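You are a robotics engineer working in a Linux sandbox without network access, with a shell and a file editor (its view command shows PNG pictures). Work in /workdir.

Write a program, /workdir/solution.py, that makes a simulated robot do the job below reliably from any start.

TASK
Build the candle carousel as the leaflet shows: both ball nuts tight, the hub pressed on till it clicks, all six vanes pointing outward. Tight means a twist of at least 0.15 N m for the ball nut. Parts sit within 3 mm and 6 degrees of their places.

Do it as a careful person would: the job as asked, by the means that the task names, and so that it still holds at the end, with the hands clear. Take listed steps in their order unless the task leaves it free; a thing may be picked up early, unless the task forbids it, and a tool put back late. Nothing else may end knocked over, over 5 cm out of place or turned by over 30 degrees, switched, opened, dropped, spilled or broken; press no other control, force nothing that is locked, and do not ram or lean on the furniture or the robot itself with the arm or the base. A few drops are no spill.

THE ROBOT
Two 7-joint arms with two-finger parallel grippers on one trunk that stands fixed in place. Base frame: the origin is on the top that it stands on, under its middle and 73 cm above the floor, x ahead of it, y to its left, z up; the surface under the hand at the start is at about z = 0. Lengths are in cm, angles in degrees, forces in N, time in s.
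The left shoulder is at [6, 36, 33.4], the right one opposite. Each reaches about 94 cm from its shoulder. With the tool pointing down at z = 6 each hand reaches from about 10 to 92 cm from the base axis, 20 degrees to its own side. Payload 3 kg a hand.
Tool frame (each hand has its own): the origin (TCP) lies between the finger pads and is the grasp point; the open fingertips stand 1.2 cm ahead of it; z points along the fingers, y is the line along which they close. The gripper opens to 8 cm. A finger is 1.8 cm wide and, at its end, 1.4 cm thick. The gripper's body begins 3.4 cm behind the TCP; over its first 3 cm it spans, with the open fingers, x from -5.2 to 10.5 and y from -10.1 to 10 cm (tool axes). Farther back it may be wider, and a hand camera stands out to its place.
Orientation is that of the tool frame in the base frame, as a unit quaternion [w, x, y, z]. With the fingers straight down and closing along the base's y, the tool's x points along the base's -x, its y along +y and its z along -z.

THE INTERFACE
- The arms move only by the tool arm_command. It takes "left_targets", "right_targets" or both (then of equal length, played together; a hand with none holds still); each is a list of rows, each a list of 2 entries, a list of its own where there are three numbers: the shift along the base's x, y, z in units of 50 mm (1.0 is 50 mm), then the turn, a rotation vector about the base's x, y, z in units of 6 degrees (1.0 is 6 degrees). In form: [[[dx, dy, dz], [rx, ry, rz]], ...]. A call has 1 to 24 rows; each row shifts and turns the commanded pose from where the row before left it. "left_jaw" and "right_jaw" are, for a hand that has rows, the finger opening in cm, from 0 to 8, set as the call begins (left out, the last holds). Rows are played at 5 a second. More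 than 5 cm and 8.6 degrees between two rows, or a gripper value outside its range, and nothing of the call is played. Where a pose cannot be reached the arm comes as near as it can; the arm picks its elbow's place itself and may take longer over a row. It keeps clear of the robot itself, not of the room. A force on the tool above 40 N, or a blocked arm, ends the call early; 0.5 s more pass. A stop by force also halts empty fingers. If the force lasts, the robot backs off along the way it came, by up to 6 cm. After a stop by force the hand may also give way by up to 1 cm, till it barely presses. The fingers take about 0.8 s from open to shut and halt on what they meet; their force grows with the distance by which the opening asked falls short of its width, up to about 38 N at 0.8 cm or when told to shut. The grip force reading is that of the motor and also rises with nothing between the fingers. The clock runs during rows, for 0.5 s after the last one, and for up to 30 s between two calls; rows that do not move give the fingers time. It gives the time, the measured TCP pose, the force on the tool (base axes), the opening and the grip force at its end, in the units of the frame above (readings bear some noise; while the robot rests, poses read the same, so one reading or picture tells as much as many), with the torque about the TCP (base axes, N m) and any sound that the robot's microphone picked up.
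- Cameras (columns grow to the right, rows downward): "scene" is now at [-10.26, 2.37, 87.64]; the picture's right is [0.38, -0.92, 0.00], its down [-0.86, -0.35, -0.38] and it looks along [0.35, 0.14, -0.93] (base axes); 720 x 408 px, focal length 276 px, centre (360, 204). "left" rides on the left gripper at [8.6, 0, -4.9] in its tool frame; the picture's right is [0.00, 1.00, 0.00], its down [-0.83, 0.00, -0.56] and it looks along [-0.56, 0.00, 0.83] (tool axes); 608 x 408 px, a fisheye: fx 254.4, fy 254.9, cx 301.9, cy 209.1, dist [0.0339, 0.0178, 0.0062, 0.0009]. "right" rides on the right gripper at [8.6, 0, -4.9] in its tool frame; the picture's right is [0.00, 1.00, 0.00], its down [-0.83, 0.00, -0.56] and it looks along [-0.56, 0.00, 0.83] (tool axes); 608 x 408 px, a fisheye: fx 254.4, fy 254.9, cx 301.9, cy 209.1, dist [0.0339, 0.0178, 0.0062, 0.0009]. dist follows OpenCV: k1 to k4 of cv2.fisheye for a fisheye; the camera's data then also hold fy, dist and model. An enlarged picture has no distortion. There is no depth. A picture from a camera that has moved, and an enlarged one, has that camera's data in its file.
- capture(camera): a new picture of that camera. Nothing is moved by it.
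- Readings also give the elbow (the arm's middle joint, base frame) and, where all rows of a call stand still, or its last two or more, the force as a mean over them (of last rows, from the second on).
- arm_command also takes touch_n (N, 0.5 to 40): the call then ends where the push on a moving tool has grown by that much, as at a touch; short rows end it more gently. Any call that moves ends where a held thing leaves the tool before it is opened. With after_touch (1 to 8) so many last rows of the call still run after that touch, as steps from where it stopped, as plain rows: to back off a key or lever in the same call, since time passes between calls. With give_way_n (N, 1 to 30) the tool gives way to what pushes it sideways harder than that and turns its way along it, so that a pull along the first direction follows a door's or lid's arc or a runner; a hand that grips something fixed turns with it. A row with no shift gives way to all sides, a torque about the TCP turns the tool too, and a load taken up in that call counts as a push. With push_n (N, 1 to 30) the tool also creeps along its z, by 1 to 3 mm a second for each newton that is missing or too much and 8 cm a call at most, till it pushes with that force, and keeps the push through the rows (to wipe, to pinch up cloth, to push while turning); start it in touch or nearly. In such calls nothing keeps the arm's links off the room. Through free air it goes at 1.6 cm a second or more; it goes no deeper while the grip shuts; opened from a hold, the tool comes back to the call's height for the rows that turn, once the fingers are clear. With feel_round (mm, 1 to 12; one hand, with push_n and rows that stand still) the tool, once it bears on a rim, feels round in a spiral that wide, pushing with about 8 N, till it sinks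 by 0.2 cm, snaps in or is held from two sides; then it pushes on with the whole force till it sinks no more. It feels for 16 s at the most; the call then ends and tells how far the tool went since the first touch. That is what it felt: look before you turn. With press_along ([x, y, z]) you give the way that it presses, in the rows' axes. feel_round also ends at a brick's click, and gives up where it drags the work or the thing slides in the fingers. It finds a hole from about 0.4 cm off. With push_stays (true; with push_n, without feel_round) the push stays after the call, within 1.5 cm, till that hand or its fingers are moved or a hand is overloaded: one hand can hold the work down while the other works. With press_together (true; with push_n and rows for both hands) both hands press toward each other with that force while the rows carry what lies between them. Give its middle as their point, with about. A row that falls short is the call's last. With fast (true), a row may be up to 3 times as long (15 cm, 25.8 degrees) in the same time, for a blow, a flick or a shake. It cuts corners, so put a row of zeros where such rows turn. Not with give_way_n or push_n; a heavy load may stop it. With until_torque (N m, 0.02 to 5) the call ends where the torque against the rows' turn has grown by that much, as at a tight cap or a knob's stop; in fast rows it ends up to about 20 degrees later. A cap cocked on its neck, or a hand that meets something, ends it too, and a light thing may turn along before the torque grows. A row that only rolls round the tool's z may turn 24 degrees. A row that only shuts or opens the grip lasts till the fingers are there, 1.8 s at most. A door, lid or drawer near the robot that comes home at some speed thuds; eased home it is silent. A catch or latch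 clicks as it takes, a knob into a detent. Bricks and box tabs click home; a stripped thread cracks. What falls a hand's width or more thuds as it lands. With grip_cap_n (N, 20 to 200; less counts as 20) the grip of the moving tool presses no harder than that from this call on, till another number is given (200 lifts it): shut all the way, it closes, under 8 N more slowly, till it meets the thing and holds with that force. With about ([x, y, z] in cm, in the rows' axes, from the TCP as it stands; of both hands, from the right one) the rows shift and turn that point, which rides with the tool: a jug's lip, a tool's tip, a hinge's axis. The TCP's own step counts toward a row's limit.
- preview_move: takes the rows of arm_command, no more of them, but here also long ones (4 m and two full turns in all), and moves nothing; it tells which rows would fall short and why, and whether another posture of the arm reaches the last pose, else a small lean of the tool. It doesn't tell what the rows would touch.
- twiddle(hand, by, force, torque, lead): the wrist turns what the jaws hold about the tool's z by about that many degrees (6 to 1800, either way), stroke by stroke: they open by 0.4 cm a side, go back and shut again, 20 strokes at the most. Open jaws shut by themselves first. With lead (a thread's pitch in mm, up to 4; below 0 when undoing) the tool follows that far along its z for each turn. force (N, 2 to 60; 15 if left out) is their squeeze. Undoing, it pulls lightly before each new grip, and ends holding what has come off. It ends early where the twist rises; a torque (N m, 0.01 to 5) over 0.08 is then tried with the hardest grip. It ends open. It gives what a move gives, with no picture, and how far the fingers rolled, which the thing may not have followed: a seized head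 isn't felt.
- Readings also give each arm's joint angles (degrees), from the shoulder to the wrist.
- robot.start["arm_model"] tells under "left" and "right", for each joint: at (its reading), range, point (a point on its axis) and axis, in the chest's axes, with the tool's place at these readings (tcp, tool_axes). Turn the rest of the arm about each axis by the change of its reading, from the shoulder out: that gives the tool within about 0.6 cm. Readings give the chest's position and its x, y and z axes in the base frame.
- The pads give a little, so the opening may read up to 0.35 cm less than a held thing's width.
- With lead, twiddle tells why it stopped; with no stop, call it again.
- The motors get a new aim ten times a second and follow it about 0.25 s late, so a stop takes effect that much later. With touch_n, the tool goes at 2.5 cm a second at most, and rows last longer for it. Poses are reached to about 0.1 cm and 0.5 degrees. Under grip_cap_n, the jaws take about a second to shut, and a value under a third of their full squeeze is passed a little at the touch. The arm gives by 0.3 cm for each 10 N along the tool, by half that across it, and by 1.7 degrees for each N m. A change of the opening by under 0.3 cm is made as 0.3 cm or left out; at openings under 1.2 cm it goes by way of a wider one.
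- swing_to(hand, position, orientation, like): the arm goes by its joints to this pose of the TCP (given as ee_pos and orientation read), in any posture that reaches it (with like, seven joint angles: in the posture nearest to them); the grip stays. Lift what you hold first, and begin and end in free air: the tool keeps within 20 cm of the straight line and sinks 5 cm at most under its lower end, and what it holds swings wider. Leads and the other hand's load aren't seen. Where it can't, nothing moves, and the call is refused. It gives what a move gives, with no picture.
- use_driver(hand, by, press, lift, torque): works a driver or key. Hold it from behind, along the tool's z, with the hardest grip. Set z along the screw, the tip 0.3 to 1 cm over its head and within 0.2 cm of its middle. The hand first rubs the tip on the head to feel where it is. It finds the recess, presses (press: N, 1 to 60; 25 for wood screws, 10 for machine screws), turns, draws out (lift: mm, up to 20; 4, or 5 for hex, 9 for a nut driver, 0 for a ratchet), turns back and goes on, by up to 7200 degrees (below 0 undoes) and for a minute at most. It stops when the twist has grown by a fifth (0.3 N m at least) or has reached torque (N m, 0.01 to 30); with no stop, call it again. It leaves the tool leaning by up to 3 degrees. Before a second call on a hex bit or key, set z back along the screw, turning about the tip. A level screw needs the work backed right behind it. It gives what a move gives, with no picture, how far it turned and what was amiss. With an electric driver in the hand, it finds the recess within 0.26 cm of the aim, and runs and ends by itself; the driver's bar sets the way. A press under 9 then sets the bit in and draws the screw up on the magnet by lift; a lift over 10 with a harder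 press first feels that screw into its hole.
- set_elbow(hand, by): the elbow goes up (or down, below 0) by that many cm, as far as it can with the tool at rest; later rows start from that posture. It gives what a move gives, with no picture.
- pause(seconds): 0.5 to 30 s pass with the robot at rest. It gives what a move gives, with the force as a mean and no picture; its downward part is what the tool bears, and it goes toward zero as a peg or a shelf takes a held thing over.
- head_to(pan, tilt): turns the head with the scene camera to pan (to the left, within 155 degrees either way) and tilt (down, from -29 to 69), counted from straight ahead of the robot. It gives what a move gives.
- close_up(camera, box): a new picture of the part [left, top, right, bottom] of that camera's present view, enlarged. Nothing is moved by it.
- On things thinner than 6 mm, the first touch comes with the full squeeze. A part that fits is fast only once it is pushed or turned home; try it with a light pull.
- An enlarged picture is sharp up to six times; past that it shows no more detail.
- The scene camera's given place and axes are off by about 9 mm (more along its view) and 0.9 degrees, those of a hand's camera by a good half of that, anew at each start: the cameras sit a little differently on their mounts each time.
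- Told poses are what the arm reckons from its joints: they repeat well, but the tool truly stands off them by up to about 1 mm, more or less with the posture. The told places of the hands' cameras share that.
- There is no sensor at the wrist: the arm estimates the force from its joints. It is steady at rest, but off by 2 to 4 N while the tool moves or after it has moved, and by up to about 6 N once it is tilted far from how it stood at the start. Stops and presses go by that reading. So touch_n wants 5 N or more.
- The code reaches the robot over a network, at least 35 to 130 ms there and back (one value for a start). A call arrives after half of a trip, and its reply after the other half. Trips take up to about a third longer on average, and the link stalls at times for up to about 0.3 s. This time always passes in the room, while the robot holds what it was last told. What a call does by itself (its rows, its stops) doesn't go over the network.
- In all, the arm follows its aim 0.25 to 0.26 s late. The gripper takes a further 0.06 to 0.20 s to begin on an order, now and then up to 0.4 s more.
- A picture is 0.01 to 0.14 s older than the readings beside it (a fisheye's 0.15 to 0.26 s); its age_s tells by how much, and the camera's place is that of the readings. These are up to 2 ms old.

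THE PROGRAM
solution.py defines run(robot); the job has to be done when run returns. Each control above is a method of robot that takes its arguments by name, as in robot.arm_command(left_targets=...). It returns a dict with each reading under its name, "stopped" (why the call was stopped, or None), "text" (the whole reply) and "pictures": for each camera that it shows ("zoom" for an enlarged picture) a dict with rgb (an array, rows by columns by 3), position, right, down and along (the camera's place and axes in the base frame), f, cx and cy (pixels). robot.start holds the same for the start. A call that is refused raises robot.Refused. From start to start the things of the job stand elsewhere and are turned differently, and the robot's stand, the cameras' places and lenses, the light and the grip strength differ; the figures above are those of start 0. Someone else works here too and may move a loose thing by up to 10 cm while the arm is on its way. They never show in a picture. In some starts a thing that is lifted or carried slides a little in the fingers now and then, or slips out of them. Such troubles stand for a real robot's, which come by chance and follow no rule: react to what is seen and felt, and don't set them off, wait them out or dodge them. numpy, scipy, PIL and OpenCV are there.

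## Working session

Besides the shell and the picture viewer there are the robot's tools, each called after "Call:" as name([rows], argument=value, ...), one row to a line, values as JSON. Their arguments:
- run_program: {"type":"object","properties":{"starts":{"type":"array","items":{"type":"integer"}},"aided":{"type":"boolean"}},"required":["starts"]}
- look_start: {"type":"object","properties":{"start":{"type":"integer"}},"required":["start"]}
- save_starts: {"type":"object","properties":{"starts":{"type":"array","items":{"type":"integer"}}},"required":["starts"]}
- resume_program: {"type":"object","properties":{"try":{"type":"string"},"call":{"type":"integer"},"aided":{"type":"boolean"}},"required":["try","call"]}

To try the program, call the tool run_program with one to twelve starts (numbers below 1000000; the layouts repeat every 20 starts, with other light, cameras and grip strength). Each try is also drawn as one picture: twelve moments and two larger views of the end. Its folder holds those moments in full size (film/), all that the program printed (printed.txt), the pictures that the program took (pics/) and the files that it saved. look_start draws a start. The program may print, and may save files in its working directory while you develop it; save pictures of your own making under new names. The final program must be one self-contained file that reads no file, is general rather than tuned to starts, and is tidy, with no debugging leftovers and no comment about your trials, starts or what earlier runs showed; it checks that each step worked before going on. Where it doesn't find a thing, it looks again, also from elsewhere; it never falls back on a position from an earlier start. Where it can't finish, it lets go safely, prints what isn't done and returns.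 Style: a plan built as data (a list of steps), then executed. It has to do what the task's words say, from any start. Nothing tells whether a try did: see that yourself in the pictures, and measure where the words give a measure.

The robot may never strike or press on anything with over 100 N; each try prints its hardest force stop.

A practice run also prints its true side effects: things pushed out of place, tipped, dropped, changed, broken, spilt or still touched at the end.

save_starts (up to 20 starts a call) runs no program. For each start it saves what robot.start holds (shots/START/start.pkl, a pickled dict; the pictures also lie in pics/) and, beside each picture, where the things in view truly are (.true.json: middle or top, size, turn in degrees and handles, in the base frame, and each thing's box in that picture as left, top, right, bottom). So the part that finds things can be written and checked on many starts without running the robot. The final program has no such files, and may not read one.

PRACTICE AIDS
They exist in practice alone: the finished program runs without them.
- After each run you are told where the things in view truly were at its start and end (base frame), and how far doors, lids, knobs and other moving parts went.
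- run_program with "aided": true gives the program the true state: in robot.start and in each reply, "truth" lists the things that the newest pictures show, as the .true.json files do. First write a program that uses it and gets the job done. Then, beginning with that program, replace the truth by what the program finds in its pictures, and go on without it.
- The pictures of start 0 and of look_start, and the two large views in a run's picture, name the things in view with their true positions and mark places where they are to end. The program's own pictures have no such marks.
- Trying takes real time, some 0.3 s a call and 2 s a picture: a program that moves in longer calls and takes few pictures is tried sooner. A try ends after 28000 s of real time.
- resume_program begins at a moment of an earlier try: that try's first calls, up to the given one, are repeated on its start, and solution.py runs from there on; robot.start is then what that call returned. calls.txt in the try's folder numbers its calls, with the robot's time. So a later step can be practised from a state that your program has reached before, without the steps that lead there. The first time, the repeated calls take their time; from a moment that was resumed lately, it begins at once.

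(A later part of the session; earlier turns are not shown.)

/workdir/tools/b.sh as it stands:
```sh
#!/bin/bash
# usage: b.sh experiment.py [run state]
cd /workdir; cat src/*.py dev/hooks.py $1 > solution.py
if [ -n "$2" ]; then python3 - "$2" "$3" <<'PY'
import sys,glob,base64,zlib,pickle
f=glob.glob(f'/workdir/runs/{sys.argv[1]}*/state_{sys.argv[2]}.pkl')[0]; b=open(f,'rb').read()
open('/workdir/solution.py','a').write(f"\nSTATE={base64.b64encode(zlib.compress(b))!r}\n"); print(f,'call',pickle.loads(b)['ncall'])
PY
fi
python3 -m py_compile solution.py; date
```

```bash
cd /workdir && sed -n 1,260p src/65_build.py
```

```text
# ---------------------------------------------------------------------------- doing a step

PITCH, FREE_TURNS, LEAST_TURNS, MOST_TURNS = 0.1, 4.0, 5.75, 8.0
SHORT_STROKE, TIGHT = 36.0, 0.22
TURNING_GRASP = Grasp((0, 0, 1.0), 2.4)
SPINDLE_GRASP = Grasp((0, 0, 15.1), 0.6, play=2.4)


def close_on(cell, arm, thing, goal, rise):
    """From above, brings the open fingers round a thing, measuring it on the way; goal() gives the tool's pose."""
    first = arm.look()
    cell.locate(thing, [first], 1.0)
    if not arm.can_reach(raised(goal(), rise), goal()):
        raise Failed(f"the arm does not get down to the {thing.kind.name}")
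    arm.move(raised(goal(), rise))
    if arm.move(raised(goal(), 0.2), 0.5, rest=2, touch_n=8):
        raise Failed(f"the hand met something on its way to the {thing.kind.name}")
    cell.locate(thing, [arm.look(thing.cloud()), first], 0.3)
    arm.move_exactly(goal(), 0.09)


class Job:
    """One part on its way from the table to its seat."""

    def __init__(self, planner, step, way):
        self.planner, self.cell, self.step, self.way = planner, planner.cell, step, way
        self.arm, self.thing, self.carrier, self.name = way.arm, way.thing, way.carrier, step.kind.name
        self.arrived = self.threaded = self.entered = False
        self.helper, self.turns = None, 0.0

    def seat(self, height=0.0):
        """The part's pose at that height over its seat."""
        frame = self.carrier.frame @ self.way.seat
        return shifted(frame, frame[:3, 2] * height)

    def mouth(self, height=0.0):
        return self.seat(self.step.entry + height)

    def on_spindle(self, height=0.0):
        return pose(place(self.cell.all(TURNTABLE)[0].frame, Z * (SPINDLE_TOP + height)), self.seat()[:3, :3])

    def tool_for(self, frame):
        return frame @ inverse(self.arm.grip)

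    def held_frame(self):
        return self.arm.tool @ self.arm.grip

    def proceed(self):
        """Goes on from wherever the part is."""
        arm, way = self.arm, self.way
        if not arm.held:
            self.retake() if self.arrived else self.pick()
        if not self.arrived:
            arm.travel(way.put.joints, way.put.above)
            self.arrived = True
        if self.step.over_spindle and not self.threaded:
            self.thread()
        if not self.entered:
            self.enter(self.carrier, self.mouth)
            self.entered = True
        getattr(self, self.step.finish)()
        self.let_go(way.grasp.width + RELEASE_PLAY)
        self.check_seat()

    # seeing

    def check_grip(self, view):
        """Measures how the held part sits in the fingers; it may have slid down or swung between the pads."""
        arm, kind, across = self.arm, self.step.kind, unit(self.arm.tool[:3, 1] * (X + Y))
        pivot = pose(place(arm.tool, Z * 0.4), np.column_stack([np.cross(across, Z), across, Z]))
        tight = Freedom(pivot, np.array([0.1, 0.1, 0.02, 0.3, 0.3, kind.repeat > 0]), np.array([0.1, 0.1, 0, 0, 0, 0]))
        loose = Freedom(pivot, np.array([0.3, 0.1, 0.5, 0.5, 10, kind.repeat > 0]), np.array([0.4, 0, 1.0, 0, 24, 0]))
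        firm = fit([view], kind.shape, self.held_frame(), tight)

        def merit(one):
            doubt = 0.06 + min(angle_between(firm.frame[:3, 2], one.frame[:3, 2]) / 150, 0.2)
            return one.match > 0.3, one.match - doubt * (one is not firm)

        swung = [loose.apply(np.r_[0, 0, 0, 0, angle, 0], self.held_frame())
                 for angle in (range(-75, 76, 25) if firm.match < 0.5 else [0])]
        sighting = max([firm] + [fit([view], kind.shape, start, loose) for start in swung], key=merit)
        if sighting.match < 0.3:
            raise Failed(f"the {self.name} does not sit in the fingers as it should")
        self.thing.frame, arm.grip = sighting.frame, inverse(arm.tool) @ sighting.frame
        view.load = [Thing(kind, sighting.frame)]
        if angle_between(arm.grip[:3, 2], self.way.hold[2, :3]) > 7 and not self.threaded:
            raise Askew(f"the {self.name} sits askew in the fingers")

    def look_at_held(self, *more):
        view = self.arm.look(np.vstack([place(self.held_frame(), self.step.kind.shape.cloud), *more]))
        self.check_grip(view)
        return view

    def peek(self, point):
        """Moves aside, no farther than needed, so that the camera sees a point past the held part."""
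        arm = self.arm
        tools = [shifted(arm.tool, heading(yaw) * far) for far in (0, 1.5, 2.5, 3.5) for yaw in np.arange(0, 360, 45.0)]
        gaps = self.cell.space(arm).hand_gaps(np.array(tools), arm.gap, arm.load())
        ring, fingers = point + around(0.7, 1) * 0.7 + Z * 0.05, Shape(hand_shape(arm.gap)[0], grain=9, spacing=9)
        shown = []
        for tool, gap in zip(tools, gaps):
            rays = ring + np.linspace(0.01, 1, 60)[:, None, None] * (place(tool, arm.mount[:3, 3]) - ring)
            screens = [(self.step.kind.shape, tool @ arm.grip), (fingers, tool)]
            screens += [(other.kind.shape, other.frame) for other in self.cell.near(self.thing) if other.carrier]
            hidden = np.any([shape.holds(place(inverse(frame), rays)) for shape, frame in screens], (0, 1))
            shown.append(1 - hidden.mean() - 0.08 * norm(tool[:3, 3] - arm.tool[:3, 3]) - (gap < min(gaps[0], 1.2) - 0.1))
        best = tools[int(np.argmax(shown))]
        if best is not tools[0] and arm.can_reach(best):
            arm.move(best, 1.0, rest=2)
        return arm.look()

    def height_over_seat(self):
        """Looks for the part, which the hand has left, on its way into its seat. None if it isn't there."""
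        thing, reach = self.thing, self.step.entry / 2 + 0.3
        view, spin = self.arm.look(place(self.mouth(), thing.kind.shape.cloud) if reach < 2 else None), thing.kind.repeat > 0
        there = Freedom(self.seat(), np.array([0.2, 0.2, 0.15, 0.5, 0.5, spin]), np.array([0.3, 0.3, 0, 0, 0, spin]))
        above = Freedom(self.seat(reach), np.array([0.2, 0.2, reach, 2, 2, spin]), np.array([0.2, 0.2, reach, 0, 0, 0]))
        sighting = plainest(fit([view], thing.kind.shape, freedom.pivot, freedom, self.cell.near(thing))
                            for freedom in (there, above))
        if sighting.match < 0.35:
            return None
        thing.frame = sighting.frame
        return thing.position[2] - self.seat()[2, 3]

    def check_seat(self):
        height = self.height_over_seat()
        if height is None or height > 0.5:
            raise Failed(f"the {self.name} has not stayed in its seat")
        self.note_seated()

    def note_seated(self):
        self.thing.frame = self.seat()
        if self.carrier.kind in KIT:
            self.thing.carrier, self.thing.seat = self.carrier, self.way.seat
        else:
            self.cell.forget(self.carrier)

    # handling

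    def grip(self):
        arm, grasp = self.arm, self.way.grasp
        arm.set_jaw(0)
        if abs(arm.gap - grasp.width + 0.07) > 0.22:
            raise Failed(f"the fingers missed the {self.name}")
        arm.held, arm.held_gap, arm.grip = self.thing, arm.gap, inverse(arm.tool) @ self.thing.frame
        arm.grip = shifted(arm.grip, -Y * place(arm.grip, grasp.point + 0.25 * Z)[1])

    def pick(self):
        arm, thing, way = self.arm, self.thing, self.way
        self.cell.other(arm).park()
        arm.set_jaw(way.grasp.opening)
        arm.travel(way.pick.joints, way.pick.above)
        close_on(self.cell, arm, thing, lambda: thing.footing() @ way.hold, way.rise)
        self.grip()
        if arm.move(raised(arm.tool, way.rise), 1.0, rest=1):
            raise Failed(f"the {self.name} did not come up")
        if self.step.put_back and lean_of(thing.frame) < 5:
            self.cell.things.append(Thing(self.step.put_back.carrier, thing.footing()))
        self.look_at_held()

    def retake(self):
        """Takes hold again of a part that has stuck on its way into its seat."""
        arm, way = self.arm, self.way
        goal = pose(self.thing.position, self.seat()[:3, :3]) @ way.hold
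        arm.move(raised(goal, way.rise), 1.5)
        if arm.move(goal, 0.5, rest=2, touch_n=8):
            raise Failed(f"the hand met something on its way to the {self.name}")
        self.grip()

    def lay_down(self):
        arm, (spot, station) = self.arm, self.planner.spare_place(self.way)
        arm.travel(station.joints, station.above)
        arm.move(raised(station.tool, -0.1), 0.3, touch_n=7)
        self.let_go(self.way.grasp.opening)
        self.thing.frame = spot

    def let_go(self, opening):
        self.arm.held = None
        self.arm.set_jaw(opening)
        self.arm.move(raised(self.arm.tool, self.way.rise), 1.5, rest=2)

    def line_up(self, target, mouth):
        """Brings the held part to just over a mouth, measuring both it and the thing that has the mouth.
        A part that is already threaded on the spindle can't be moved aside for the first look."""
        first = self.arm.look() if self.threaded else self.peek(mouth()[:3, 3])
        self.check_grip(first)
        if not self.threaded:
            self.cell.locate_built(target, first)
        for height, step in ((1.5, 1.0), (0.5, 0.5)):
            if self.arm.move(self.tool_for(mouth(height)), step, rest=2 * (height < 1), touch_n=10):
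                raise Failed(f"the {self.name} met something over its seat")
        second = self.look_at_held(mouth()[:3, 3] + CORNERS * (3, 3, 0))
        if not self.threaded:
            self.cell.locate(target, [second, first], 0.3)
        self.arm.move_exactly(self.tool_for(mouth(0.25)))

    def lower(self, frame, step, force):
        """Lowers the held part toward a pose till it bears; tells how far it is still above it."""
        self.arm.move(self.tool_for(frame), step, touch_n=force)
        self.thing.frame = self.held_frame()
        return self.thing.position[2] - frame[2, 3]

    def feel_round(self, target, mouth, reach):
        """Feels for the way down past a rim that the part bears on; tells whether it has sunk."""
        before = self.arm.tool[2, 3]
        self.arm.play([STILL] * 3, push_n=8, feel_round=reach, press_along=[0, 0, -1])
        self.thing.frame = self.held_frame()
        if self.arm.tool[2, 3] > before - 0.45:
            return False
        self.cell.relocate(target, shifted(target.frame, (self.thing.position - mouth()[:3, 3]) * (X + Y)))
        return True

    def enter(self, target, mouth, reaches=(3, 3, 5)):
        """Starts the held part into a mouth: by sight, and where that fails by feeling round that many mm."""
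        for reach in reaches:
            self.line_up(target, mouth)
            if self.lower(mouth(-0.55), 0.1, 7) < 0.25:
                return
            if reach and self.feel_round(target, mouth, reach) and self.thing.position[2] < mouth(-0.3)[2, 3]:
                return
            self.arm.move(raised(self.arm.tool, 2.0), 1.0, rest=1)
        raise Failed(f"the {self.name} did not go in")

    def thread(self):
        """Slips the part over the spindle, which is too loose to be felt for. The hand sinks just the same
        if the part swings in the fingers instead, so look."""
        self.enter(self.cell.all(TURNTABLE)[0], self.on_spindle, (0, 0, 0))
        self.lower(self.on_spindle(-1.1), 0.2, 7)
        self.look_at_held()
        if self.thing.position[2] > self.on_spindle(-0.5)[2, 3]:
            raise Failed(f"the {self.name} did not go over the spindle")
        self.threaded = True
        self.lower(self.mouth(1.5), 0.3, 10)

    def rest(self):
        """Lowers the part into its seat. It may catch on the way, as where a rod's thread ends."""
        for attempt in range(4):
            if self.thing.position[2] > self.seat(1.5)[2, 3]:
                self.lower(self.seat(0.6), 0.25, 10)
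            short = self.lower(self.seat(-0.12), 0.1, 10)
            if short < 0.35:
                return
            if not self.feel_round(self.carrier, self.mouth, 2) and self.threaded:
                self.waggle(0.8 * (attempt + 1))
        raise Failed(f"the {self.name} stopped {short:.1f} cm short of its seat")

    def waggle(self, angle):
        """Turns the part a little either way about its upright axis while pressing it down."""
        rows = [[[0.0, 0.0, 0.0], [0.0, 0.0, way * angle / 24]] for way in [1] * 4 + [-1] * 8 + [1] * 4]
        about = self.held_frame()[:3, 3] - self.arm.tool[:3, 3]
        self.arm.play(rows, push_n=5, press_along=[0, 0, -1], about=about.tolist())

    def press(self):
        """Pushes the hub down the spindle, harder each time, till it clicks."""
        self.lower(self.seat(), 0.1, 6)
        for depth in (0.5, 0.75, 0.95):
            self.lower(self.seat(-depth), 0.1, 34)
            if self.cell.heard("snap", "click"):
```

```bash
cd /workdir && sed -n 261,480p src/65_build.py; cat src/70_plan.py src/80_run.py
```

```text
                return
        raise Failed(f"the {self.name} did not click")

    # screwing

    def brace(self):
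        """The other hand forks the carousel's far side, so that it can't turn along with a nut. Gives its grasp."""
        helper, foot = self.cell.other(self.arm), self.cell.all(FOOT)[0]
        grasp, station = self.planner.brace(self.step, self.way)
        hold = inverse(foot.frame) @ station.tool
        helper.set_jaw(grasp.opening)
        helper.travel(station.joints, station.above)
        self.helper = helper
        close_on(self.cell, helper, foot, lambda: foot.frame @ hold, BRACE_RISE)
        helper.set_jaw(grasp.width + 0.6)
        return grasp

    def release_brace(self):
        if self.helper:
            helper, self.helper = self.helper, None
            helper.set_jaw(helper.gap + 1.6)
            helper.move(raised(helper.tool, BRACE_RISE), 1.5, rest=2)

    def regrip(self, at):
        """Takes a fresh grip on the nut with the tool at that point, after winding back if the wrist is near its end."""
        arm = self.arm
        if arm.gap < self.way.grasp.width + 0.35:
            arm.set_jaw(self.way.grasp.width + RELEASE_PLAY)
        unwind = arm.roll_range()[1] < 70
        if unwind and arm.roll(arm.roll_range()[0]):
            raise Failed("the hand met something")
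        if unwind or norm((arm.tool[:3, 3] - at)[:2]) > 0.15:
            arm.creep(pose(at, arm.tool[:3, :3]))
        arm.set_jaw(0)
        if abs(arm.gap - self.way.grasp.width) > 0.35:
            raise Failed(f"the fingers lost the {self.name}")

    def screw(self):
        """Runs the nut down in long strokes, the carousel free to centre itself under the hand. Then, with the
        carousel held fast, turns on in short ones till the twist keeps rising at once from each fresh grip."""
        arm, hold = self.arm, TURNING_GRASP.tool(0)
        self.lower(self.seat(), 0.1, 5)
        arm.held = None
        arm.set_jaw(self.way.grasp.opening)
        arm.move_exactly(upright(np.r_[self.seat()[:2, 3], self.thing.position[2]], yaw_of(arm.tool @ inverse(hold))) @ hold)
        grasp = self.brace()
        start, stalls = arm.tool[:3, 3] + Z * self.turns * PITCH, 0
        lowest = max(self.seat()[2, 3], NUT_LEVEL) + hold[2, 3]
        while stalls < 3:
            if self.turns > MOST_TURNS:
                self.turns = FREE_TURNS
                raise Failed(f"the {self.name} does not get tight")
            self.regrip(np.r_[start[:2], max(start[2] - self.turns * PITCH + 0.05, lowest)])
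            yaw, stroke = yaw_of(arm.tool), min(arm.roll_range()[1], max(LEAST_TURNS - self.turns, 0) * 360 + SHORT_STROKE)
            if self.turns < FREE_TURNS:
                stopped = arm.move(raised(arm.tool, -PITCH)) or arm.roll(stroke)
            else:
                if self.helper.gap > grasp.width + 0.3:
                    self.helper.set_jaw(0)
                if abs(self.helper.gap - grasp.width) > 0.3:
                    raise Failed("the other hand missed the carousel")
                stopped = arm.roll(stroke, 12 if self.turns < LEAST_TURNS else 6, until_torque=TIGHT)
            stalls = stalls + 1 if stopped and self.turns > LEAST_TURNS else max(stalls - 1, 0)
            self.turns += ((yaw - yaw_of(arm.tool) + 20) % 360 - 20) / 360
        self.regrip(np.r_[start[:2], arm.tool[2, 3]])
        arm.roll(SHORT_STROKE, 5)
        arm.set_jaw(self.way.grasp.width + RELEASE_PLAY)
        self.release_brace()
        self.cell.locate(self.carrier, [self.cell.other(arm).look()], 1.0)

    # after a failed attempt

    def recover(self, failure):
        """Backs off and finds out where things are now. Gives the job to go on with, or None to begin afresh."""
        arm, way, cell = self.arm, self.way, self.cell
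        cell.call("pause", seconds=1.0)
        if arm.held:
            return self.carry_on(failure)
        arm.set_jaw(max(arm.gap, way.grasp.opening))
        self.release_brace()
        if self.arrived:
            arm.rise_to(max(arm.tool[2, 3], (self.mouth(way.rise) @ way.hold)[2, 3]))
            with contextlib.suppress(Failed):
                cell.locate_built(self.carrier, arm.look())
            height = self.height_over_seat()
            if height is not None and height < 0.35 and self.step.finish == "rest":
                return self.note_seated()
            if height is not None and (height < self.step.entry - 0.3 or self.threaded):
                self.entered = height < self.step.entry - 0.3
                return self
        if not isinstance(failure, Dropped):
            self.planner.shunned.append((arm, way.pick.joints, 2))
        cell.forget(self.thing)
        cell.recount(arm, self.thing.position)
        return None

    def carry_on(self, failure):
        """With the part still in the fingers: another way to a seat, or else back to the table for a fresh grasp."""
        arm, way = self.arm, self.way
        arm.rise_to(max(arm.tool[2, 3] + 2, way.put.above[2, 3] * self.arrived))
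        self.arrived = self.threaded = self.entered = False
        if not isinstance(failure, Askew):
            self.planner.shunned.append((arm, way.put.joints, 1))
            self.cell.recount(arm, self.carrier.position)
        by_corners = abs(arm.grip[1, 2]) > 0.08
        for step in () if by_corners else (self.step, self.step.put_back):
            if onward := step and self.planner.choose_anew(step, way):
                return Job(self.planner, step, onward)
        return self.lay_down()

    def give_up(self):
        """Lets go: of a part that has been started into its seat where it is, of any other on the table."""
        self.release_brace()
        if self.arm.held and (self.entered or self.threaded):
            self.let_go(self.way.grasp.opening)
        elif self.arm.held:
            self.arm.rise_to(self.arm.tool[2, 3] + 3)
            self.lay_down()


def shunt_vane(planner, step):
    way = planner.choose(SHUNT_VANE)
    if not way:
        raise Failed("no hand can take a vane to its place")
    return Job(planner, SHUNT_VANE, way)


def swivel(planner, step, thing, pivot, angles, handle, grasps):
    """Turns a thing about a pivot, by a handle on it, through that one of the angles that leaves the best way
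    to do a step. Gives the job if that is best done as things stand."""
    cell, frame, options = planner.cell, thing.frame, []
    pivot_on_thing = place(inverse(frame), pivot)

    def turned(angle, start):
        axis = pose(place(start, pivot_on_thing))
        return axis @ upright((0, 0, 0), angle) @ inverse(axis) @ start

    for angle in angles:
        cell.relocate(thing, turned(angle, frame))
        way = planner.choose(step)
        if way:
            options.append((way.cost + bool(angle) * (0.2 + abs(angle) / 200 + 2 * cell.is_crowded(thing)), angle, way))
    cell.relocate(thing, frame)
    if not options:
        raise Failed(f"no hand can take a {step.kind.name} to its place")
    _, angle, way = min(options, key=lambda option: option[0])
    if not angle:
        return Job(planner, step, way)
    arm, grasp, station = planner.handhold(handle, grasps, angle)
    hold = inverse(frame) @ station.tool
    cell.other(arm).park()
    arm.set_jaw(grasp.opening)
    arm.travel(station.joints, station.above)
    cell.locate_built(thing, arm.look())
    close_on(cell, arm, thing, lambda: pose(place(thing.frame, hold[:3, 3]), station.tool[:3, :3]), BRACE_RISE)
    arm.set_jaw(0)
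    arm.circle(place(thing.frame, pivot_on_thing), angle)
    arm.set_jaw(grasp.opening)
    arm.move(raised(arm.tool, BRACE_RISE), 1.5, rest=2)
    cell.relocate(thing, turned(angle, thing.frame))
    if thing.carrier:
        thing.seat = thing.seat @ upright((0, 0, 0), angle)
    cell.locate_built(thing, arm.look())
    return None


def spin_turntable(planner, step):
    turntable = planner.cell.all(TURNTABLE)[0]
    return swivel(planner, step, turntable, turntable.position, range(-150, 181, 30), turntable, [SPINDLE_GRASP])


def swivel_carousel(planner, step):
    """A little way, by the beam and about the nut that is already on."""
    cell = planner.cell
    foot, nuts = cell.all(FOOT)[0], cell.built(NUT)
    so_far = wrap(yaw_of(foot.frame) - cell.first_yaw)
    angles = [0] + [angle for angle in (-21, -14, -7, 7, 14, 21) if nuts and abs(so_far + angle) < MOST_SWIVEL]
    return swivel(planner, step, foot, (nuts or [foot])[0].position, angles, cell.all(BEAM)[0], SET_BEAM.grasps)


MOST_SWIVEL = 24


# ---------------------------------------------------------------------------- working through a plan

def undone(cell, plan):
    return [step for k, step in enumerate(plan) if len(cell.built(step.kind)) <= plan[:k].count(step)]


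def begin(planner, step):
    """A job that does the step or leads up to it; None where a detour has just been made."""
    way = planner.choose(step)
    if way and way.put.cost <= step.bearable:
        return Job(planner, step, way)
    if step.detour and planner.cell.loose(step.kind):
        return step.detour(planner, step)
    raise Failed(f"no hand can take a {step.kind.name} to its place")


def work_through(planner, plan):
    cell, job, failure, rounds, left = planner.cell, None, None, 0, None
    while steps := undone(cell, plan):
        if len(steps) != left:
            planner.shunned, rounds, left = [], 0, len(steps)
        rounds += 1 if job or not failure else 3
        if rounds > ROUNDS:
            raise failure or Failed(f"the {steps[0].kind.name} did not get to its place")
        try:
            if failure:
                print(f"{failure}; trying again")
                job = job.recover(failure) if job else cell.seek_anew(steps[0].kind)
            else:
                planner.job = job = job or begin(planner, steps[0])
                job = job and job.proceed()
            failure = None
        except Failed as new:
            failure = new


ROUNDS = 14


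# ---------------------------------------------------------------------------- the plan

def seats(places, yaw=0.0):
    return [upright(at, yaw) for at in places]


CUP_DEPTH, PIN_DEPTH = 0.8, 1.45
SPINDLE_LEVEL = FOOT_TOP - PIN_DEPTH + SPINDLE_TOP
BEAM_LEVEL = FOOT_TOP + PILLAR.top
NUT_LEVEL = BEAM_LEVEL + BEAM.top
HUB_BORE = 1.25
RODS = (-ROD_OFFSET, ROD_OFFSET)

SET_TEALIGHT = Step(
    "set a tealight in its recess", TEALIGHT, FOOT, seats((x, y, FOOT_TOP - CUP_DEPTH) for x, y in CUPS), CUP_DEPTH,
    [Grasp((0, 0, 1.05), 3.8, tilt, cost=abs(tilt) / 20) for tilt in (0, -15, 15, -30, -45)])
SET_TURNTABLE = Step(
    "stand the turntable's pin in the foot", TURNTABLE, FOOT, seats([(0, 0, FOOT_TOP - PIN_DEPTH)], 90), PIN_DEPTH,
    [Grasp((0, 0, 15.1), 0.6, play=2.4)])
SHUNT_TREE = Step(
    "stand a tree in its holder", TREE, HOLDER_HOLE, [np.eye(4)], TREE_PEG, [])
SET_TREE = Step(
    "stand a tree in the turntable", TREE, TURNTABLE,
    seats((x, 0, DISC_TOP - TREE_PEG) for x in (-TREE_OFFSET, TREE_OFFSET)), TREE_PEG,
    [Grasp((0, 0, z), 2.5, tilt, cost=cost) for z, tilt, cost in ((1.25, -55, 0), (1.3, -57.5, 0.1), (1.4, -60, 0.2))],
    detour=spin_turntable, bearable=2.0, put_back=SHUNT_TREE)
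SET_PILLAR = Step(
    "slide a pillar over a rod", PILLAR, FOOT, seats((x, 0, FOOT_TOP) for x in RODS), ROD_TOP - FOOT_TOP,
    [Grasp((0, 0, 9.2), 2.58, tilt, cost=abs(tilt) / 15) for tilt in (0, -15, 15, -30)])
SET_BEAM = Step(
    "lay the beam over the spindle and the rods", BEAM, FOOT, seats([(0, 0, BEAM_LEVEL)]), ROD_TOP - BEAM_LEVEL,
    [Grasp((side * x, 0, 0.25), 2.8, tilt, (yaw + 90 - 90 * side,), cost + abs(tilt) / 15)
     for x, yaw, cost in ((4.2, 0, 0), (3.4, 0, 0.2), (5.0, 0, 0.2), (6.6, 180, 0.5), (8.0, 180, 0.8))
     for side in (1, -1) for tilt in (0, -20)],
    over_spindle=True)
SCREW_NUT = Step(
    "screw a ball nut tight", NUT, FOOT, seats((x, 0, NUT_LEVEL) for x in RODS), ROD_TOP - NUT_LEVEL,
    [Grasp((0, 0, 0.45), 2.4)], "screw",
    braces=[Grasp((side * 8.2, 0, -0.3), 2.74, tilt, (90 + 90 * side,), abs(tilt - 35) / 30, 1.7)
            for side in (1, -1) for tilt in (25, 35, 45, 55)]
    + [Grasp((side * ROD_OFFSET, 0, 1.2), 0.55, tilt, tuple(90 + 90 * side + np.arange(-60, 61, 15)), 0.5, 1.7)
       for side in (1, -1) for tilt in (25, 35, 45, 55)],
    corner=21, detour=swivel_carousel, bearable=0.7)
PRESS_HUB = Step(
    "press the hub on the spindle", HUB, TURNTABLE, seats([(0, 0, SPINDLE_TOP - HUB_BORE)]), HUB_BORE,
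    [Grasp((0, 0, 0.3), 5.7, tilt, cost=abs(tilt) / 10) for tilt in (0, -15, 15)], "press")
SHUNT_VANE = Step(
    "move a vane to a handier slot of its rack", VANE, RACK_SLOT, [np.eye(4)], VANE_TAB,
    [Grasp((1.0, 0, VANE_TAB + 0.25), 0.78, tilt, (180,), abs(tilt + 48) / 20, 1.2) for tilt in (-48, -54, -42)])
SET_VANE = Step(
    "plug a vane into the hub", VANE, HUB,
    [upright(heading(yaw) * SLOT_OFFSET + Z * (HUB_TOP - VANE_TAB), yaw) for yaw in np.arange(0, 360, 60.0)], VANE_TAB,
    [Grasp((1.2, 0, VANE_TAB + 0.25), 0.78, tilt, (yaw,), abs(tilt) / 20 + yaw / 90, 1.2)
     for yaw, tilts in ((0, (0, -15, 15, -25, -36)), (180, (0, 15, -15, 22))) for tilt in tilts],
    corner=21, detour=shunt_vane, put_back=SHUNT_VANE)

PLAN = ([SET_TEALIGHT] * 4 + [SET_TURNTABLE] + [SET_TREE] * 2 + [SET_PILLAR] * 2 + [SET_BEAM] + [SCREW_NUT] * 2
        + [PRESS_HUB] + [SET_VANE] * 6)


def put_away(planner):
    """Leaves nothing in the fingers and takes both hands out of the way."""
    job = planner.job
    moves = [job.give_up] if job else []
    moves += [move for arm in planner.cell.arms for move in (arm.withdraw, arm.park)]
    for move in moves:
        try:
            move()
        except (Failed, planner.cell.robot.Refused) as failure:
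            print(failure)


def run(robot):
    cell = Cell(robot)
    planner = Planner(cell)
    try:
        cell.take_stock()
        work_through(planner, PLAN)
    except (Failed, robot.Refused) as failure:
        print(f"stopped: {failure}")
    put_away(planner)
    left = undone(cell, PLAN)
    for step in dict.fromkeys(left):
        print(f"not done: {step.text} ({left.count(step)} to go)")
    if not left:
        print("the carousel is built")
```

```bash
cd /workdir && ls runs | tail -30; ls runs | wc -l; grep -rl "slipped" runs/*/printed.txt runs/*/*/printed.txt 2>/dev/null | head -40
```

```text
047_start44
047_start45
047_start47
047_start50
048_start38
049_start38
050_start60
050_start62
050_start63
050_start66
050_start67
050_start68
050_start69
050_start71
050_start72
050_start73
050_start75
050_start78
051_start80
051_start81
051_start83
051_start84
051_start85
051_start88
051_start90
051_start94
051_start96
051_start97
051_start98
051_start99
100
runs/051_start84/printed.txt
runs/051_start88/printed.txt
```

```bash
cd /workdir && cat dev/hooks.py | head -120; cat tools/r.sh
```

```text
# ======== development hooks
import pickle, time, traceback, base64, zlib
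np.set_printoptions(precision=2,suppress=True,linewidth=170)
LAST=[None]
WATCH=('nut','hub')
LOGF=open('log.txt','w'); NCALL=[0]; NVIEW=[0]; T0=time.time()
def say(*a): print(*[round(float(x),2) if isinstance(x,(float,np.floating)) else x for x in a],file=LOGF,flush=True)
def dump(d):
    with open('shots.pkl','ab') as f: pickle.dump(d,f)
def keep(view,tag,**kw):
    d=dict(view.__dict__); d['cache']={}; d['load']=[]; d['rgb']=cv2.imencode('.png',view.rgb)[1]
    dump(dict(tag=tag,view=d,**kw))
STD=('left_','right_','t:','chest','head pan','left joints','right joints')
def extra(r): return [l[:170] for l in r['text'].split('\n') if l and not l.startswith(STD)]
def st(a,tag=''):
    r=a.cell.reading; h=a.side
    say(tag,'t',r['t'],a.tool[:3,3],'F',a.force,'T',r[h+'_wrist_torque'],'gap',a.gap,r[h+'_grip_force'],extra(r))
class Proxy:
    def __init__(s,r): s.r=r; s.start=r.start; s.Refused=r.Refused
    def __getattr__(s,name):
        f=getattr(s.r,name)
        def g(**k):
            try: r=f(**k)
            except s.Refused as e: say('  REFUSED',name,str(e)[:200],np.round(k.get('like',[])),LAST[0] and LAST[0].get(k.get('hand','left')+'_joint angles')); raise
            NCALL[0]+=1
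            if 'left_joint angles' in r: LAST[0]=r
            h=k.get('hand') or ('left' if 'left_targets' in k else 'right' if 'right_targets' in k else None)
            if r.get('truth'):
                with open('truth.pkl','ab') as tf: pickle.dump((NCALL[0],r['truth']),tf)
            if name=='preview_move':
                if 'fall short' in r['text']: say('  #%d preview'%NCALL[0],r['text'][:300])
            elif h:
                o={a:b for a,b in k.items() if a not in('hand','left_targets','right_targets','position','orientation','like')}
                say('  #%d'%NCALL[0],name[:5],h[0],len(k.get(h+'_targets',[])),o or '','t',r['t'],np.array(r[h+'_ee_pos']),'F',np.array(r[h+'_wrist_force']).round(1),'g',r[h+'_finger_gap'],(r['stopped'] or '')[8:80],[l for l in extra(r) if l.startswith('heard') or 'short' in l] or '',('T %.2f'%r[h+'_wrist_torque'][2]) if 'until_torque' in k or len(k.get(h+'_targets',[]))==12 else '')
            return r
        return g
_look=Arm.look
def look(s,points=None):
    v=_look(s,points); v.id=NVIEW[0]; NVIEW[0]+=1; keep(v,'v',side=s.side,tool=s.tool,gap=s.gap,call=NCALL[0]); return v
Arm.look=look
_fit=fit; QUIET=[True]; FITS=[]
def fit(views,shape,frame,freedom,others=()):
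    s=_fit(views,shape,frame,freedom,others)
    if not QUIET[0]:
        name=[k.name for k in (*KIT,LEAFLET,RACK_SLOT,HOLDER_HOLE) if k.shape is shape]; name=name[0] if name else '?'
        say('  fit',name,[v.id for v in views],'m',s.match,s.frame[:3,3],'d',s.frame[:3,3]-frame[:3,3],turn_vector(s.frame[:3,:3]@frame[:3,:3].T).round(1),'lean',lean_of(s.frame))
        with open('fits.pkl','ab') as f: pickle.dump(dict(name=name,ids=[v.id for v in views],start=frame,frame=s.frame,match=s.match,freedom=dict(freedom.__dict__),others=[(o.kind.name,o.frame) for o in [*others,*views[0].load]],parts=[([k.name for k in KIT if k.shape is sh][0],fr) for sh,fr in getattr(shape,'parts',[])]),f)
    return s
_find=Survey.find
def find(s,*a,**k):
    q=QUIET[0]; QUIET[0]=True; r=_find(s,*a,**k); QUIET[0]=q
    say('  found',[(t.kind.name,*t.position.round(1).tolist(),round(yaw_of(t.frame)),round(lean_of(t.frame))) for t in r]); return r
Survey.find=find
_choose=Planner.choose
def choose(s,*a,**k):
    t=time.process_time(); w=_choose(s,*a,**k)
    if not w: say('WAY none',time.process_time()-t); return w
    ty=lambda T: round(np.degrees(np.arctan2(-T[0,1],T[1,1])))
    say('WAY',w.thing.kind.name,w.thing.position,w.arm.side,'tilt',w.grasp.tilt,'yaws',ty(w.pick.tool),ty(w.put.tool),'cost',w.cost,w.pick.cost,w.put.cost,w.pick.joints.round(),w.put.joints.round(),'cpu',time.process_time()-t); return w
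Planner.choose=choose
_screw=Job.screw
def screw(s):
    try: return _screw(s)
    finally: say('TURNS',s.arm.side,s.turns)
Job.screw=screw
_recover=Job.recover; NREC=[0]
def recover(s,f):
    say('TROUBLE',f); NREC[0]+=1; save_state(s.cell,'r%d'%NREC[0]); return _recover(s,f)
Job.recover=recover
def save_state(cell,tag):
    s={k:v for k,v in cell.robot.start.items() if k!='pictures'}
    s['pictures']={a.side:{**a.lens,'rgb':a.lens['rgb'].shape} for a in cell.arms}
    d=dict(start=s,ncall=NCALL[0],reading={k:v for k,v in cell.reading.items() if k not in('pictures','arm_model')},
        things=[(t.kind.name,t.frame,cell.things.index(t.carrier) if t.carrier else None) for t in cell.things],seats=[t.seat for t in cell.things],stands=cell.stands,
        arms=[(a.mounting,cell.things.index(a.held) if a.held in cell.things else None,a.grip) for a in cell.arms])
    pickle.dump(d,open(f'state_{tag}.pkl','wb')); say('STATE',tag,'call',NCALL[0],'real',round(time.time()-T0))
def restore(robot,d):
    s=d['start']
    for p in s['pictures'].values():
        if isinstance(p['rgb'],tuple): p['rgb']=np.zeros(p['rgb'],np.uint8)
    robot.start=s; cell=Cell(robot); cell.reading=d['reading']; NCALL[0]=d['ncall']
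    K={k.name:k for k in (*KIT,LEAFLET,RACK_SLOT,HOLDER_HOLE)}
    cell.things=[Thing(K[n],f) for n,f,c in d['things']]
    for t,(n,f,c) in zip(cell.things,d['things']): t.carrier=None if c is None else cell.things[c]
    cell.stands=d['stands']; cell.floor=0.0; cell.first_yaw=yaw_of(cell.things[0].frame)
    for k,t in enumerate(cell.things):
        if 'seats' in d: t.seat=d['seats'][k]
        elif t.carrier:
            rel=inverse(t.carrier.frame)@t.frame; st=[s for s in PLAN if s.kind is t.kind][0]
            s0=min(st.seats,key=lambda s:norm(s[:3,3]-rel[:3,3])); t.seat=s0 if t.kind is VANE else upright(s0[:3,3],yaw_of(rel))
    for a,(m,h,g) in zip(cell.arms,d['arms']): a.mounting=m; a.held=None if h is None else cell.things[h]; a.grip=g; a.held_gap=a.gap
    return cell
_undone=undone; DONE=[None]
def undone(cell,plan):
    r=_undone(cell,plan); k=len(plan)-len(r)
    if k!=DONE[0] and cell.things: DONE[0]=k; save_state(cell,k)
    return r
_stock=Cell.take_stock
def take_stock(cell):
    if 'STATE' not in globals(): _stock(cell)
    QUIET[0]=False
Cell.take_stock=take_stock
_print=print
def print(*a,**k):
    if not k: say('SAID',*a)
    _print(*a,**k)
_run=run; _Cell=Cell
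def run(robot):
    global Cell,PLAN
    robot=Proxy(robot)
    if 'STATE' in globals():
        cell=restore(robot,pickle.loads(zlib.decompress(base64.b64decode(STATE)))); Cell=lambda r: cell
        if 'tweak' in globals(): tweak(cell)
    PLAN=PLAN[:UPTO]
    try: _run(robot)
    except Exception: say(traceback.format_exc()); raise
    say('END cpu',time.process_time())
UPTO=19
#!/bin/bash
# r.sh upto [run state [extra.py]]
(echo "UPTO=$1"; [ -n "$4" ] && cat $4) > /tmp/e.py; /workdir/tools/b.sh /tmp/e.py $2 $3
```

```bash
cd /workdir && for d in runs/047* runs/050* runs/051*; do echo "== $d: $(grep -c . $d/printed.txt)"; grep -v "^$" $d/printed.txt | cut -c1-110 | sort | uniq -c | sort -rn | head -5; done 2>/dev/null | head -170
```

```text
== runs/047_start34: 3
      1 the carousel is built
      1 the beam sits askew in the fingers; trying again
      1 the beam does not sit in the fingers as it should; trying again
== runs/047_start35: 1
      1 the carousel is built
== runs/047_start36: 3
      1 the carousel is built
      1 the beam sits askew in the fingers; trying again
      1 the beam is not where it was; trying again
== runs/047_start37: 3
      1 the right arm can't get there; trying again
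      1 the carousel is built
      1 the beam sits askew in the fingers; trying again
== runs/047_start38: 2
      1 the foot is not where it was; trying again
      1 the carousel is built
== runs/047_start39: 1
      1 the carousel is built
== runs/047_start41: 1
      1 the carousel is built
== runs/047_start43: 3
      2 the right arm can't get there; trying again
      1 the carousel is built
== runs/047_start44: 4
      1 the tealight is not where it was; trying again
      1 the right arm can't get there; trying again
      1 the carousel is built
      1 the beam sits askew in the fingers; trying again
== runs/047_start45: 3
      1 the tealight is not where it was; trying again
      1 the right arm can't get there; trying again
      1 the carousel is built
== runs/047_start47: 1
      1 the carousel is built
== runs/047_start50: 2
      1 the carousel is built
      1 the beam sits askew in the fingers; trying again
== runs/050_start60: 4
      3 the right arm can't get there; trying again
      1 the carousel is built
== runs/050_start62: 2
      1 the left arm strays from its way; trying again
      1 the carousel is built
== runs/050_start63: 11
      5 the ball nut met something over its seat; trying again
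      1 the fingers lost the ball nut; trying again
      1 the ball nut sits askew in the fingers; trying again
      1 stopped: the ball nut did not get to its place
      1 not done: screw a ball nut tight (2 to go)
== runs/050_start66: 10
      6 the right arm can't get there; trying again
      2 the beam sits askew in the fingers; trying again
      1 the hand met something on its way to the ball nut; trying again
      1 the carousel is built
== runs/050_start67: 2
      1 the carousel is built
      1 the ball nut sits askew in the fingers; trying again
== runs/050_start68: 12
      3 the tree does not sit in the fingers as it should; trying again
      1 the tree has not stayed in its seat; trying again
      1 stopped: no hand can take a tree to its place
      1 not done: stand a tree in the turntable (1 to go)
      1 not done: slide a pillar over a rod (2 to go)
== runs/050_start69: 2
      1 the carousel is built
      1 the beam sits askew in the fingers; trying again
== runs/050_start71: 2
      1 the tealight is not where it was; trying again
      1 the carousel is built
== runs/050_start72: 1
      1 the carousel is built
== runs/050_start73: 1
      1 the carousel is built
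== runs/050_start75: 1
      1 the carousel is built
== runs/050_start78: 13
      3 no hand can take a tealight to its place; trying again
      1 there is no clear way for the arm; trying again
      1 stopped: the tealight did not get to its place
      1 not done: stand the turntable's pin in the foot (1 to go)
      1 not done: stand a tree in the turntable (2 to go)
== runs/051_start80: 1
      1 the carousel is built
== runs/051_start81: 4
      2 the hub sits askew in the fingers; trying again
      1 the vane did not come up; trying again
      1 the carousel is built
== runs/051_start83: 2
      1 the carousel is built
      1 the beam has not stayed in its seat; trying again
== runs/051_start84: 3
      1 the tree has slipped out of the fingers; trying again
      1 the carousel is built
      1 the beam sits askew in the fingers; trying again
== runs/051_start85: 2
      1 the tealight is not where it was; trying again
      1 the carousel is built
== runs/051_start88: 5
      1 the vane sits askew in the fingers; trying again
      1 the hub has slipped out of the fingers; trying again
      1 the carousel is built
      1 the beam has not stayed in its seat; trying again
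      1 the arm fell short; trying again
== runs/051_start90: 2
      1 the carousel is built
      1 the beam sits askew in the fingers; trying again
== runs/051_start94: 1
      1 the carousel is built
== runs/051_start96: 3
      1 the left arm strays from its way; trying again
      1 the carousel is built
      1 the beam sits askew in the fingers; trying again
== runs/051_start97: 2
      1 the carousel is built
      1 the beam sits askew in the fingers; trying again
== runs/051_start98: 2
      1 the left hand met something; trying again
      1 the carousel is built
== runs/051_start99: 2
      1 the carousel is built
      1 the ball nut is not where it was; trying again
```

```bash
cd /workdir && for d in runs/051*; do echo "$d $(grep -n "snap" $d/log.txt | cut -c1-210 | head -2)"; done; grep -n -B6 -A8 "TROUBLE the hub has slipped" runs/051_start88/log.txt | cut -c1-220; grep -n -B6 -A4 "TROUBLE the tree has slipped" runs/051_start84/log.txt | cut -c1-220
```

```text
runs/051_start80 755:  #690 arm_c l 9 {'touch_n': 34} t 1126.3 [36.41 13.51 18.43] F [-0.3 -0.8  0.9] g 5.72 in row 9 (left hand): the force on the tool passed its limit at 40 N (th ['heard: snap'] 
runs/051_start81 830:  #716 arm_c l 8 {'touch_n': 34} t 1108.5 [33.97  7.6  18.66] F [-1.7  3.5 31.4] g 5.67  ['heard: snap'] 
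runs/051_start83 762:  #698 arm_c l 9 {'touch_n': 34} t 1060.7 [32.17  5.58 18.61] F [-4.   2.8 33.7] g 5.71  ['heard: snap'] 
runs/051_start84 819:  #742 arm_c l 9 {'touch_n': 34} t 1126.4 [29.26  5.32 18.59] F [-3.3  5.1 29.8] g 5.74  ['heard: snap'] 
runs/051_start85 755:  #692 arm_c l 9 {'touch_n': 34} t 1079.1 [29.87  5.89 18.55] F [-3.4  4.4 32.3] g 5.72  ['heard: snap'] 
runs/051_start88 820:  #743 arm_c l 9 {'touch_n': 34} t 1120.4 [37.51 17.86 18.53] F [-2.4  1.8 30.1] g 5.73  ['heard: snap'] 
runs/051_start90 760:  #701 arm_c l 9 {'touch_n': 34} t 1039.5 [31.1   5.89 18.65] F [-5.4  3.5 30.4] g 5.71  ['heard: snap'] 
runs/051_start94 785:  #713 arm_c l 9 {'touch_n': 34} t 1115.0 [36.61 13.97 18.57] F [-8.2  1.8 33.2] g 5.71  ['heard: snap'] 
runs/051_start96 757:  #695 arm_c l 9 {'touch_n': 34} t 1023.2 [28.78  6.03 18.63] F [ 0.2  6.5 36. ] g 5.69  ['heard: snap'] 
runs/051_start97 805:  #734 arm_c l 9 {'touch_n': 34} t 1145.5 [36.66  7.05 18.62] F [-3.9  3.7 31.1] g 5.7  ['heard: snap'] 
runs/051_start98 801:  #722 arm_c l 9 {'touch_n': 34} t 1088.1 [36.03 13.36 18.28] F [-1.6 -0.3 25.2] g 5.72  ['heard: snap'] 
runs/051_start99 794:  #722 arm_c l 9 {'touch_n': 34} t 1123.4 [36.88  5.01 18.64] F [-5.1  3.9 28.8] g 5.7  ['heard: snap'] 
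774-  #701 arm_c l 7  t 1059.4 [ 56.26 -12.57   6.8 ] F [0.5 0.4 0. ] g 5.71   
775-  fit hub [110] m 0.67 [ 56.3  -12.63   5.23] d [-0.   -0.02  0.01] [-0.  -0.1  0.1] lean 0.21
776-  fit hub [110] m 0.66 [ 56.31 -12.64   5.24] d [ 0.01 -0.03  0.02] [-0.1 -0.1  0. ] lean 0.24
777-  #703 swing l 0  t 1061.3 [ 56.31 -12.57  19.84] F [0.8 0.5 0. ] g 5.67   
778-  #704 swing l 0  t 1062.6 [54.86 -7.27 22.35] F [0.8 2.3 3.4] g 0.88 (left hand): the held thing left the tool; the commanded pose is now the ['heard: thud'] 
779-SAID the hub has slipped out of the fingers; trying again
780:TROUBLE the hub has slipped out of the fingers
781-STATE r3 call 704 real 2475
782-  #706 arm_c l 2 {'left_jaw': 7.1} t 1066.0 [54.7  -7.45 22.07] F [-0.7  0.8  0.1] g 7.11   
783-  #707 swing l 0  t 1069.5 [50.52 -7.06 28.01] F [0.5 0.4 1. ] g 7.11   
784-  #708 swing l 0  t 1072.7 [44.66 -7.23 35.4 ] F [0.6 0.5 0.5] g 7.11   
785-  #711 swing l 0  t 1076.0 [45.35 -6.14 35.35] F [-1.5  0.8  0.3] g 7.11   
786-  found [('hub', 56.2, -9.4, 0.0, -29, 0)]
787-WAY hub [56.23 -9.4   0.  ] left tilt 0 yaws 31 -1 cost 0.22 0.0 0.0 [42. 43.  0. 96. -0. 41. 73.] [ 30. -22.   0. 160.  -0.  42.  30.] cpu 0.67
788-  #714 arm_c l 2 {'left_jaw': 7.1} t 1080.3 [45.33 -6.15 35.36] F [-1.4  0.7  0.5] g 7.11   
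285-  #270 arm_c r 3  t 391.2 [ 39.11 -28.22   3.02] F [0.7 0.5 1.3] g 3.88   
286-  #271 arm_c r 3  t 392.4 [ 39.12 -28.23   3.02] F [1.1 0.7 1. ] g 3.88   
287-  #272 arm_c r 3  t 393.6 [ 39.17 -28.22   3.02] F [0.3 0.  0.6] g 3.88   
288-  #273 arm_c r 2 {'right_jaw': 0.0} t 395.0 [ 39.17 -28.23   3.01] F [0.3 0.  0.6] g 2.38   
289-  #274 arm_c r 8  t 396.7 [ 39.3  -28.14   7.11] F [ 0.7  0.2 -0.2] g 0.0 in row 6 (right hand): the held thing left the tool; the commanded pose   
290-SAID the tree has slipped out of the fingers; trying again
291:TROUBLE the tree has slipped out of the fingers
292-STATE r1 call 274 real 729
293-  #276 arm_c r 2 {'right_jaw': 3.9} t 399.8 [ 39.29 -28.15   7.09] F [ 0.7  0.1 -0.2] g 3.88   
294-  #278 arm_c r 8  t 402.1 [ 39.22 -28.2   22.04] F [ 0.9  0.3 -0.7] g 3.88   
295-  #279 swing r 0  t 404.0 [ 37.76 -28.37  35.37] F [ 0.9  0.2 -2.4] g 3.88   
```

```bash
cd /workdir && grep -l "held thing left" runs/*/log.txt | while read f; do echo "$f: $(grep "held thing left" $f | cut -c1-120 | head -3)"; done; echo; grep -c "thud" runs/*/log.txt | grep -v ":0"; echo; for f in runs/*/log.txt; do n=$(grep -c "^STATE [0-9]" $f); echo $n; done | awk '{s+=$1} END {print "carries",s}'
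```

```text
runs/028_start3/log.txt:   #473 arm_c l 11  t 719.9 [32.39 13.62 15.6 ] F [1.  2.7 0.9] g 0.0 in row 5 (left hand): the held thing left the tool;
runs/046_start21/log.txt:   #283 arm_c r 23 {'touch_n': 10} t 540.8 [34.04  0.08 13.72] F [1.  1.8 1.9] g 0.55 in row 21 (right hand): the held th
runs/046_start26/log.txt:   #212 swing r 0  t 313.2 [40.91  7.08 28.87] F [ 0.2 -0.1  0.1] g 0.0 (right hand): the held thing left the tool; the c
TROUBLE the right arm was stopped (right hand): the held thing left the tool; the commanded pose is now the measured one
runs/050_start63/log.txt:   #515 arm_c r 2 {'right_jaw': 0.0} t 844.1 [30.62 -3.15 15.6 ] F [ 0.6 -1.   0. ] g 0.0 in row 2 (right hand): the held
runs/051_start84/log.txt:   #274 arm_c r 8  t 396.7 [ 39.3  -28.14   7.11] F [ 0.7  0.2 -0.2] g 0.0 in row 6 (right hand): the held thing left the
runs/051_start88/log.txt:   #704 swing l 0  t 1062.6 [54.86 -7.27 22.35] F [0.8 2.3 3.4] g 0.88 (left hand): the held thing left the tool; the com

runs/037_start3/log.txt:1
runs/051_start88/log.txt:1

carries 875
```

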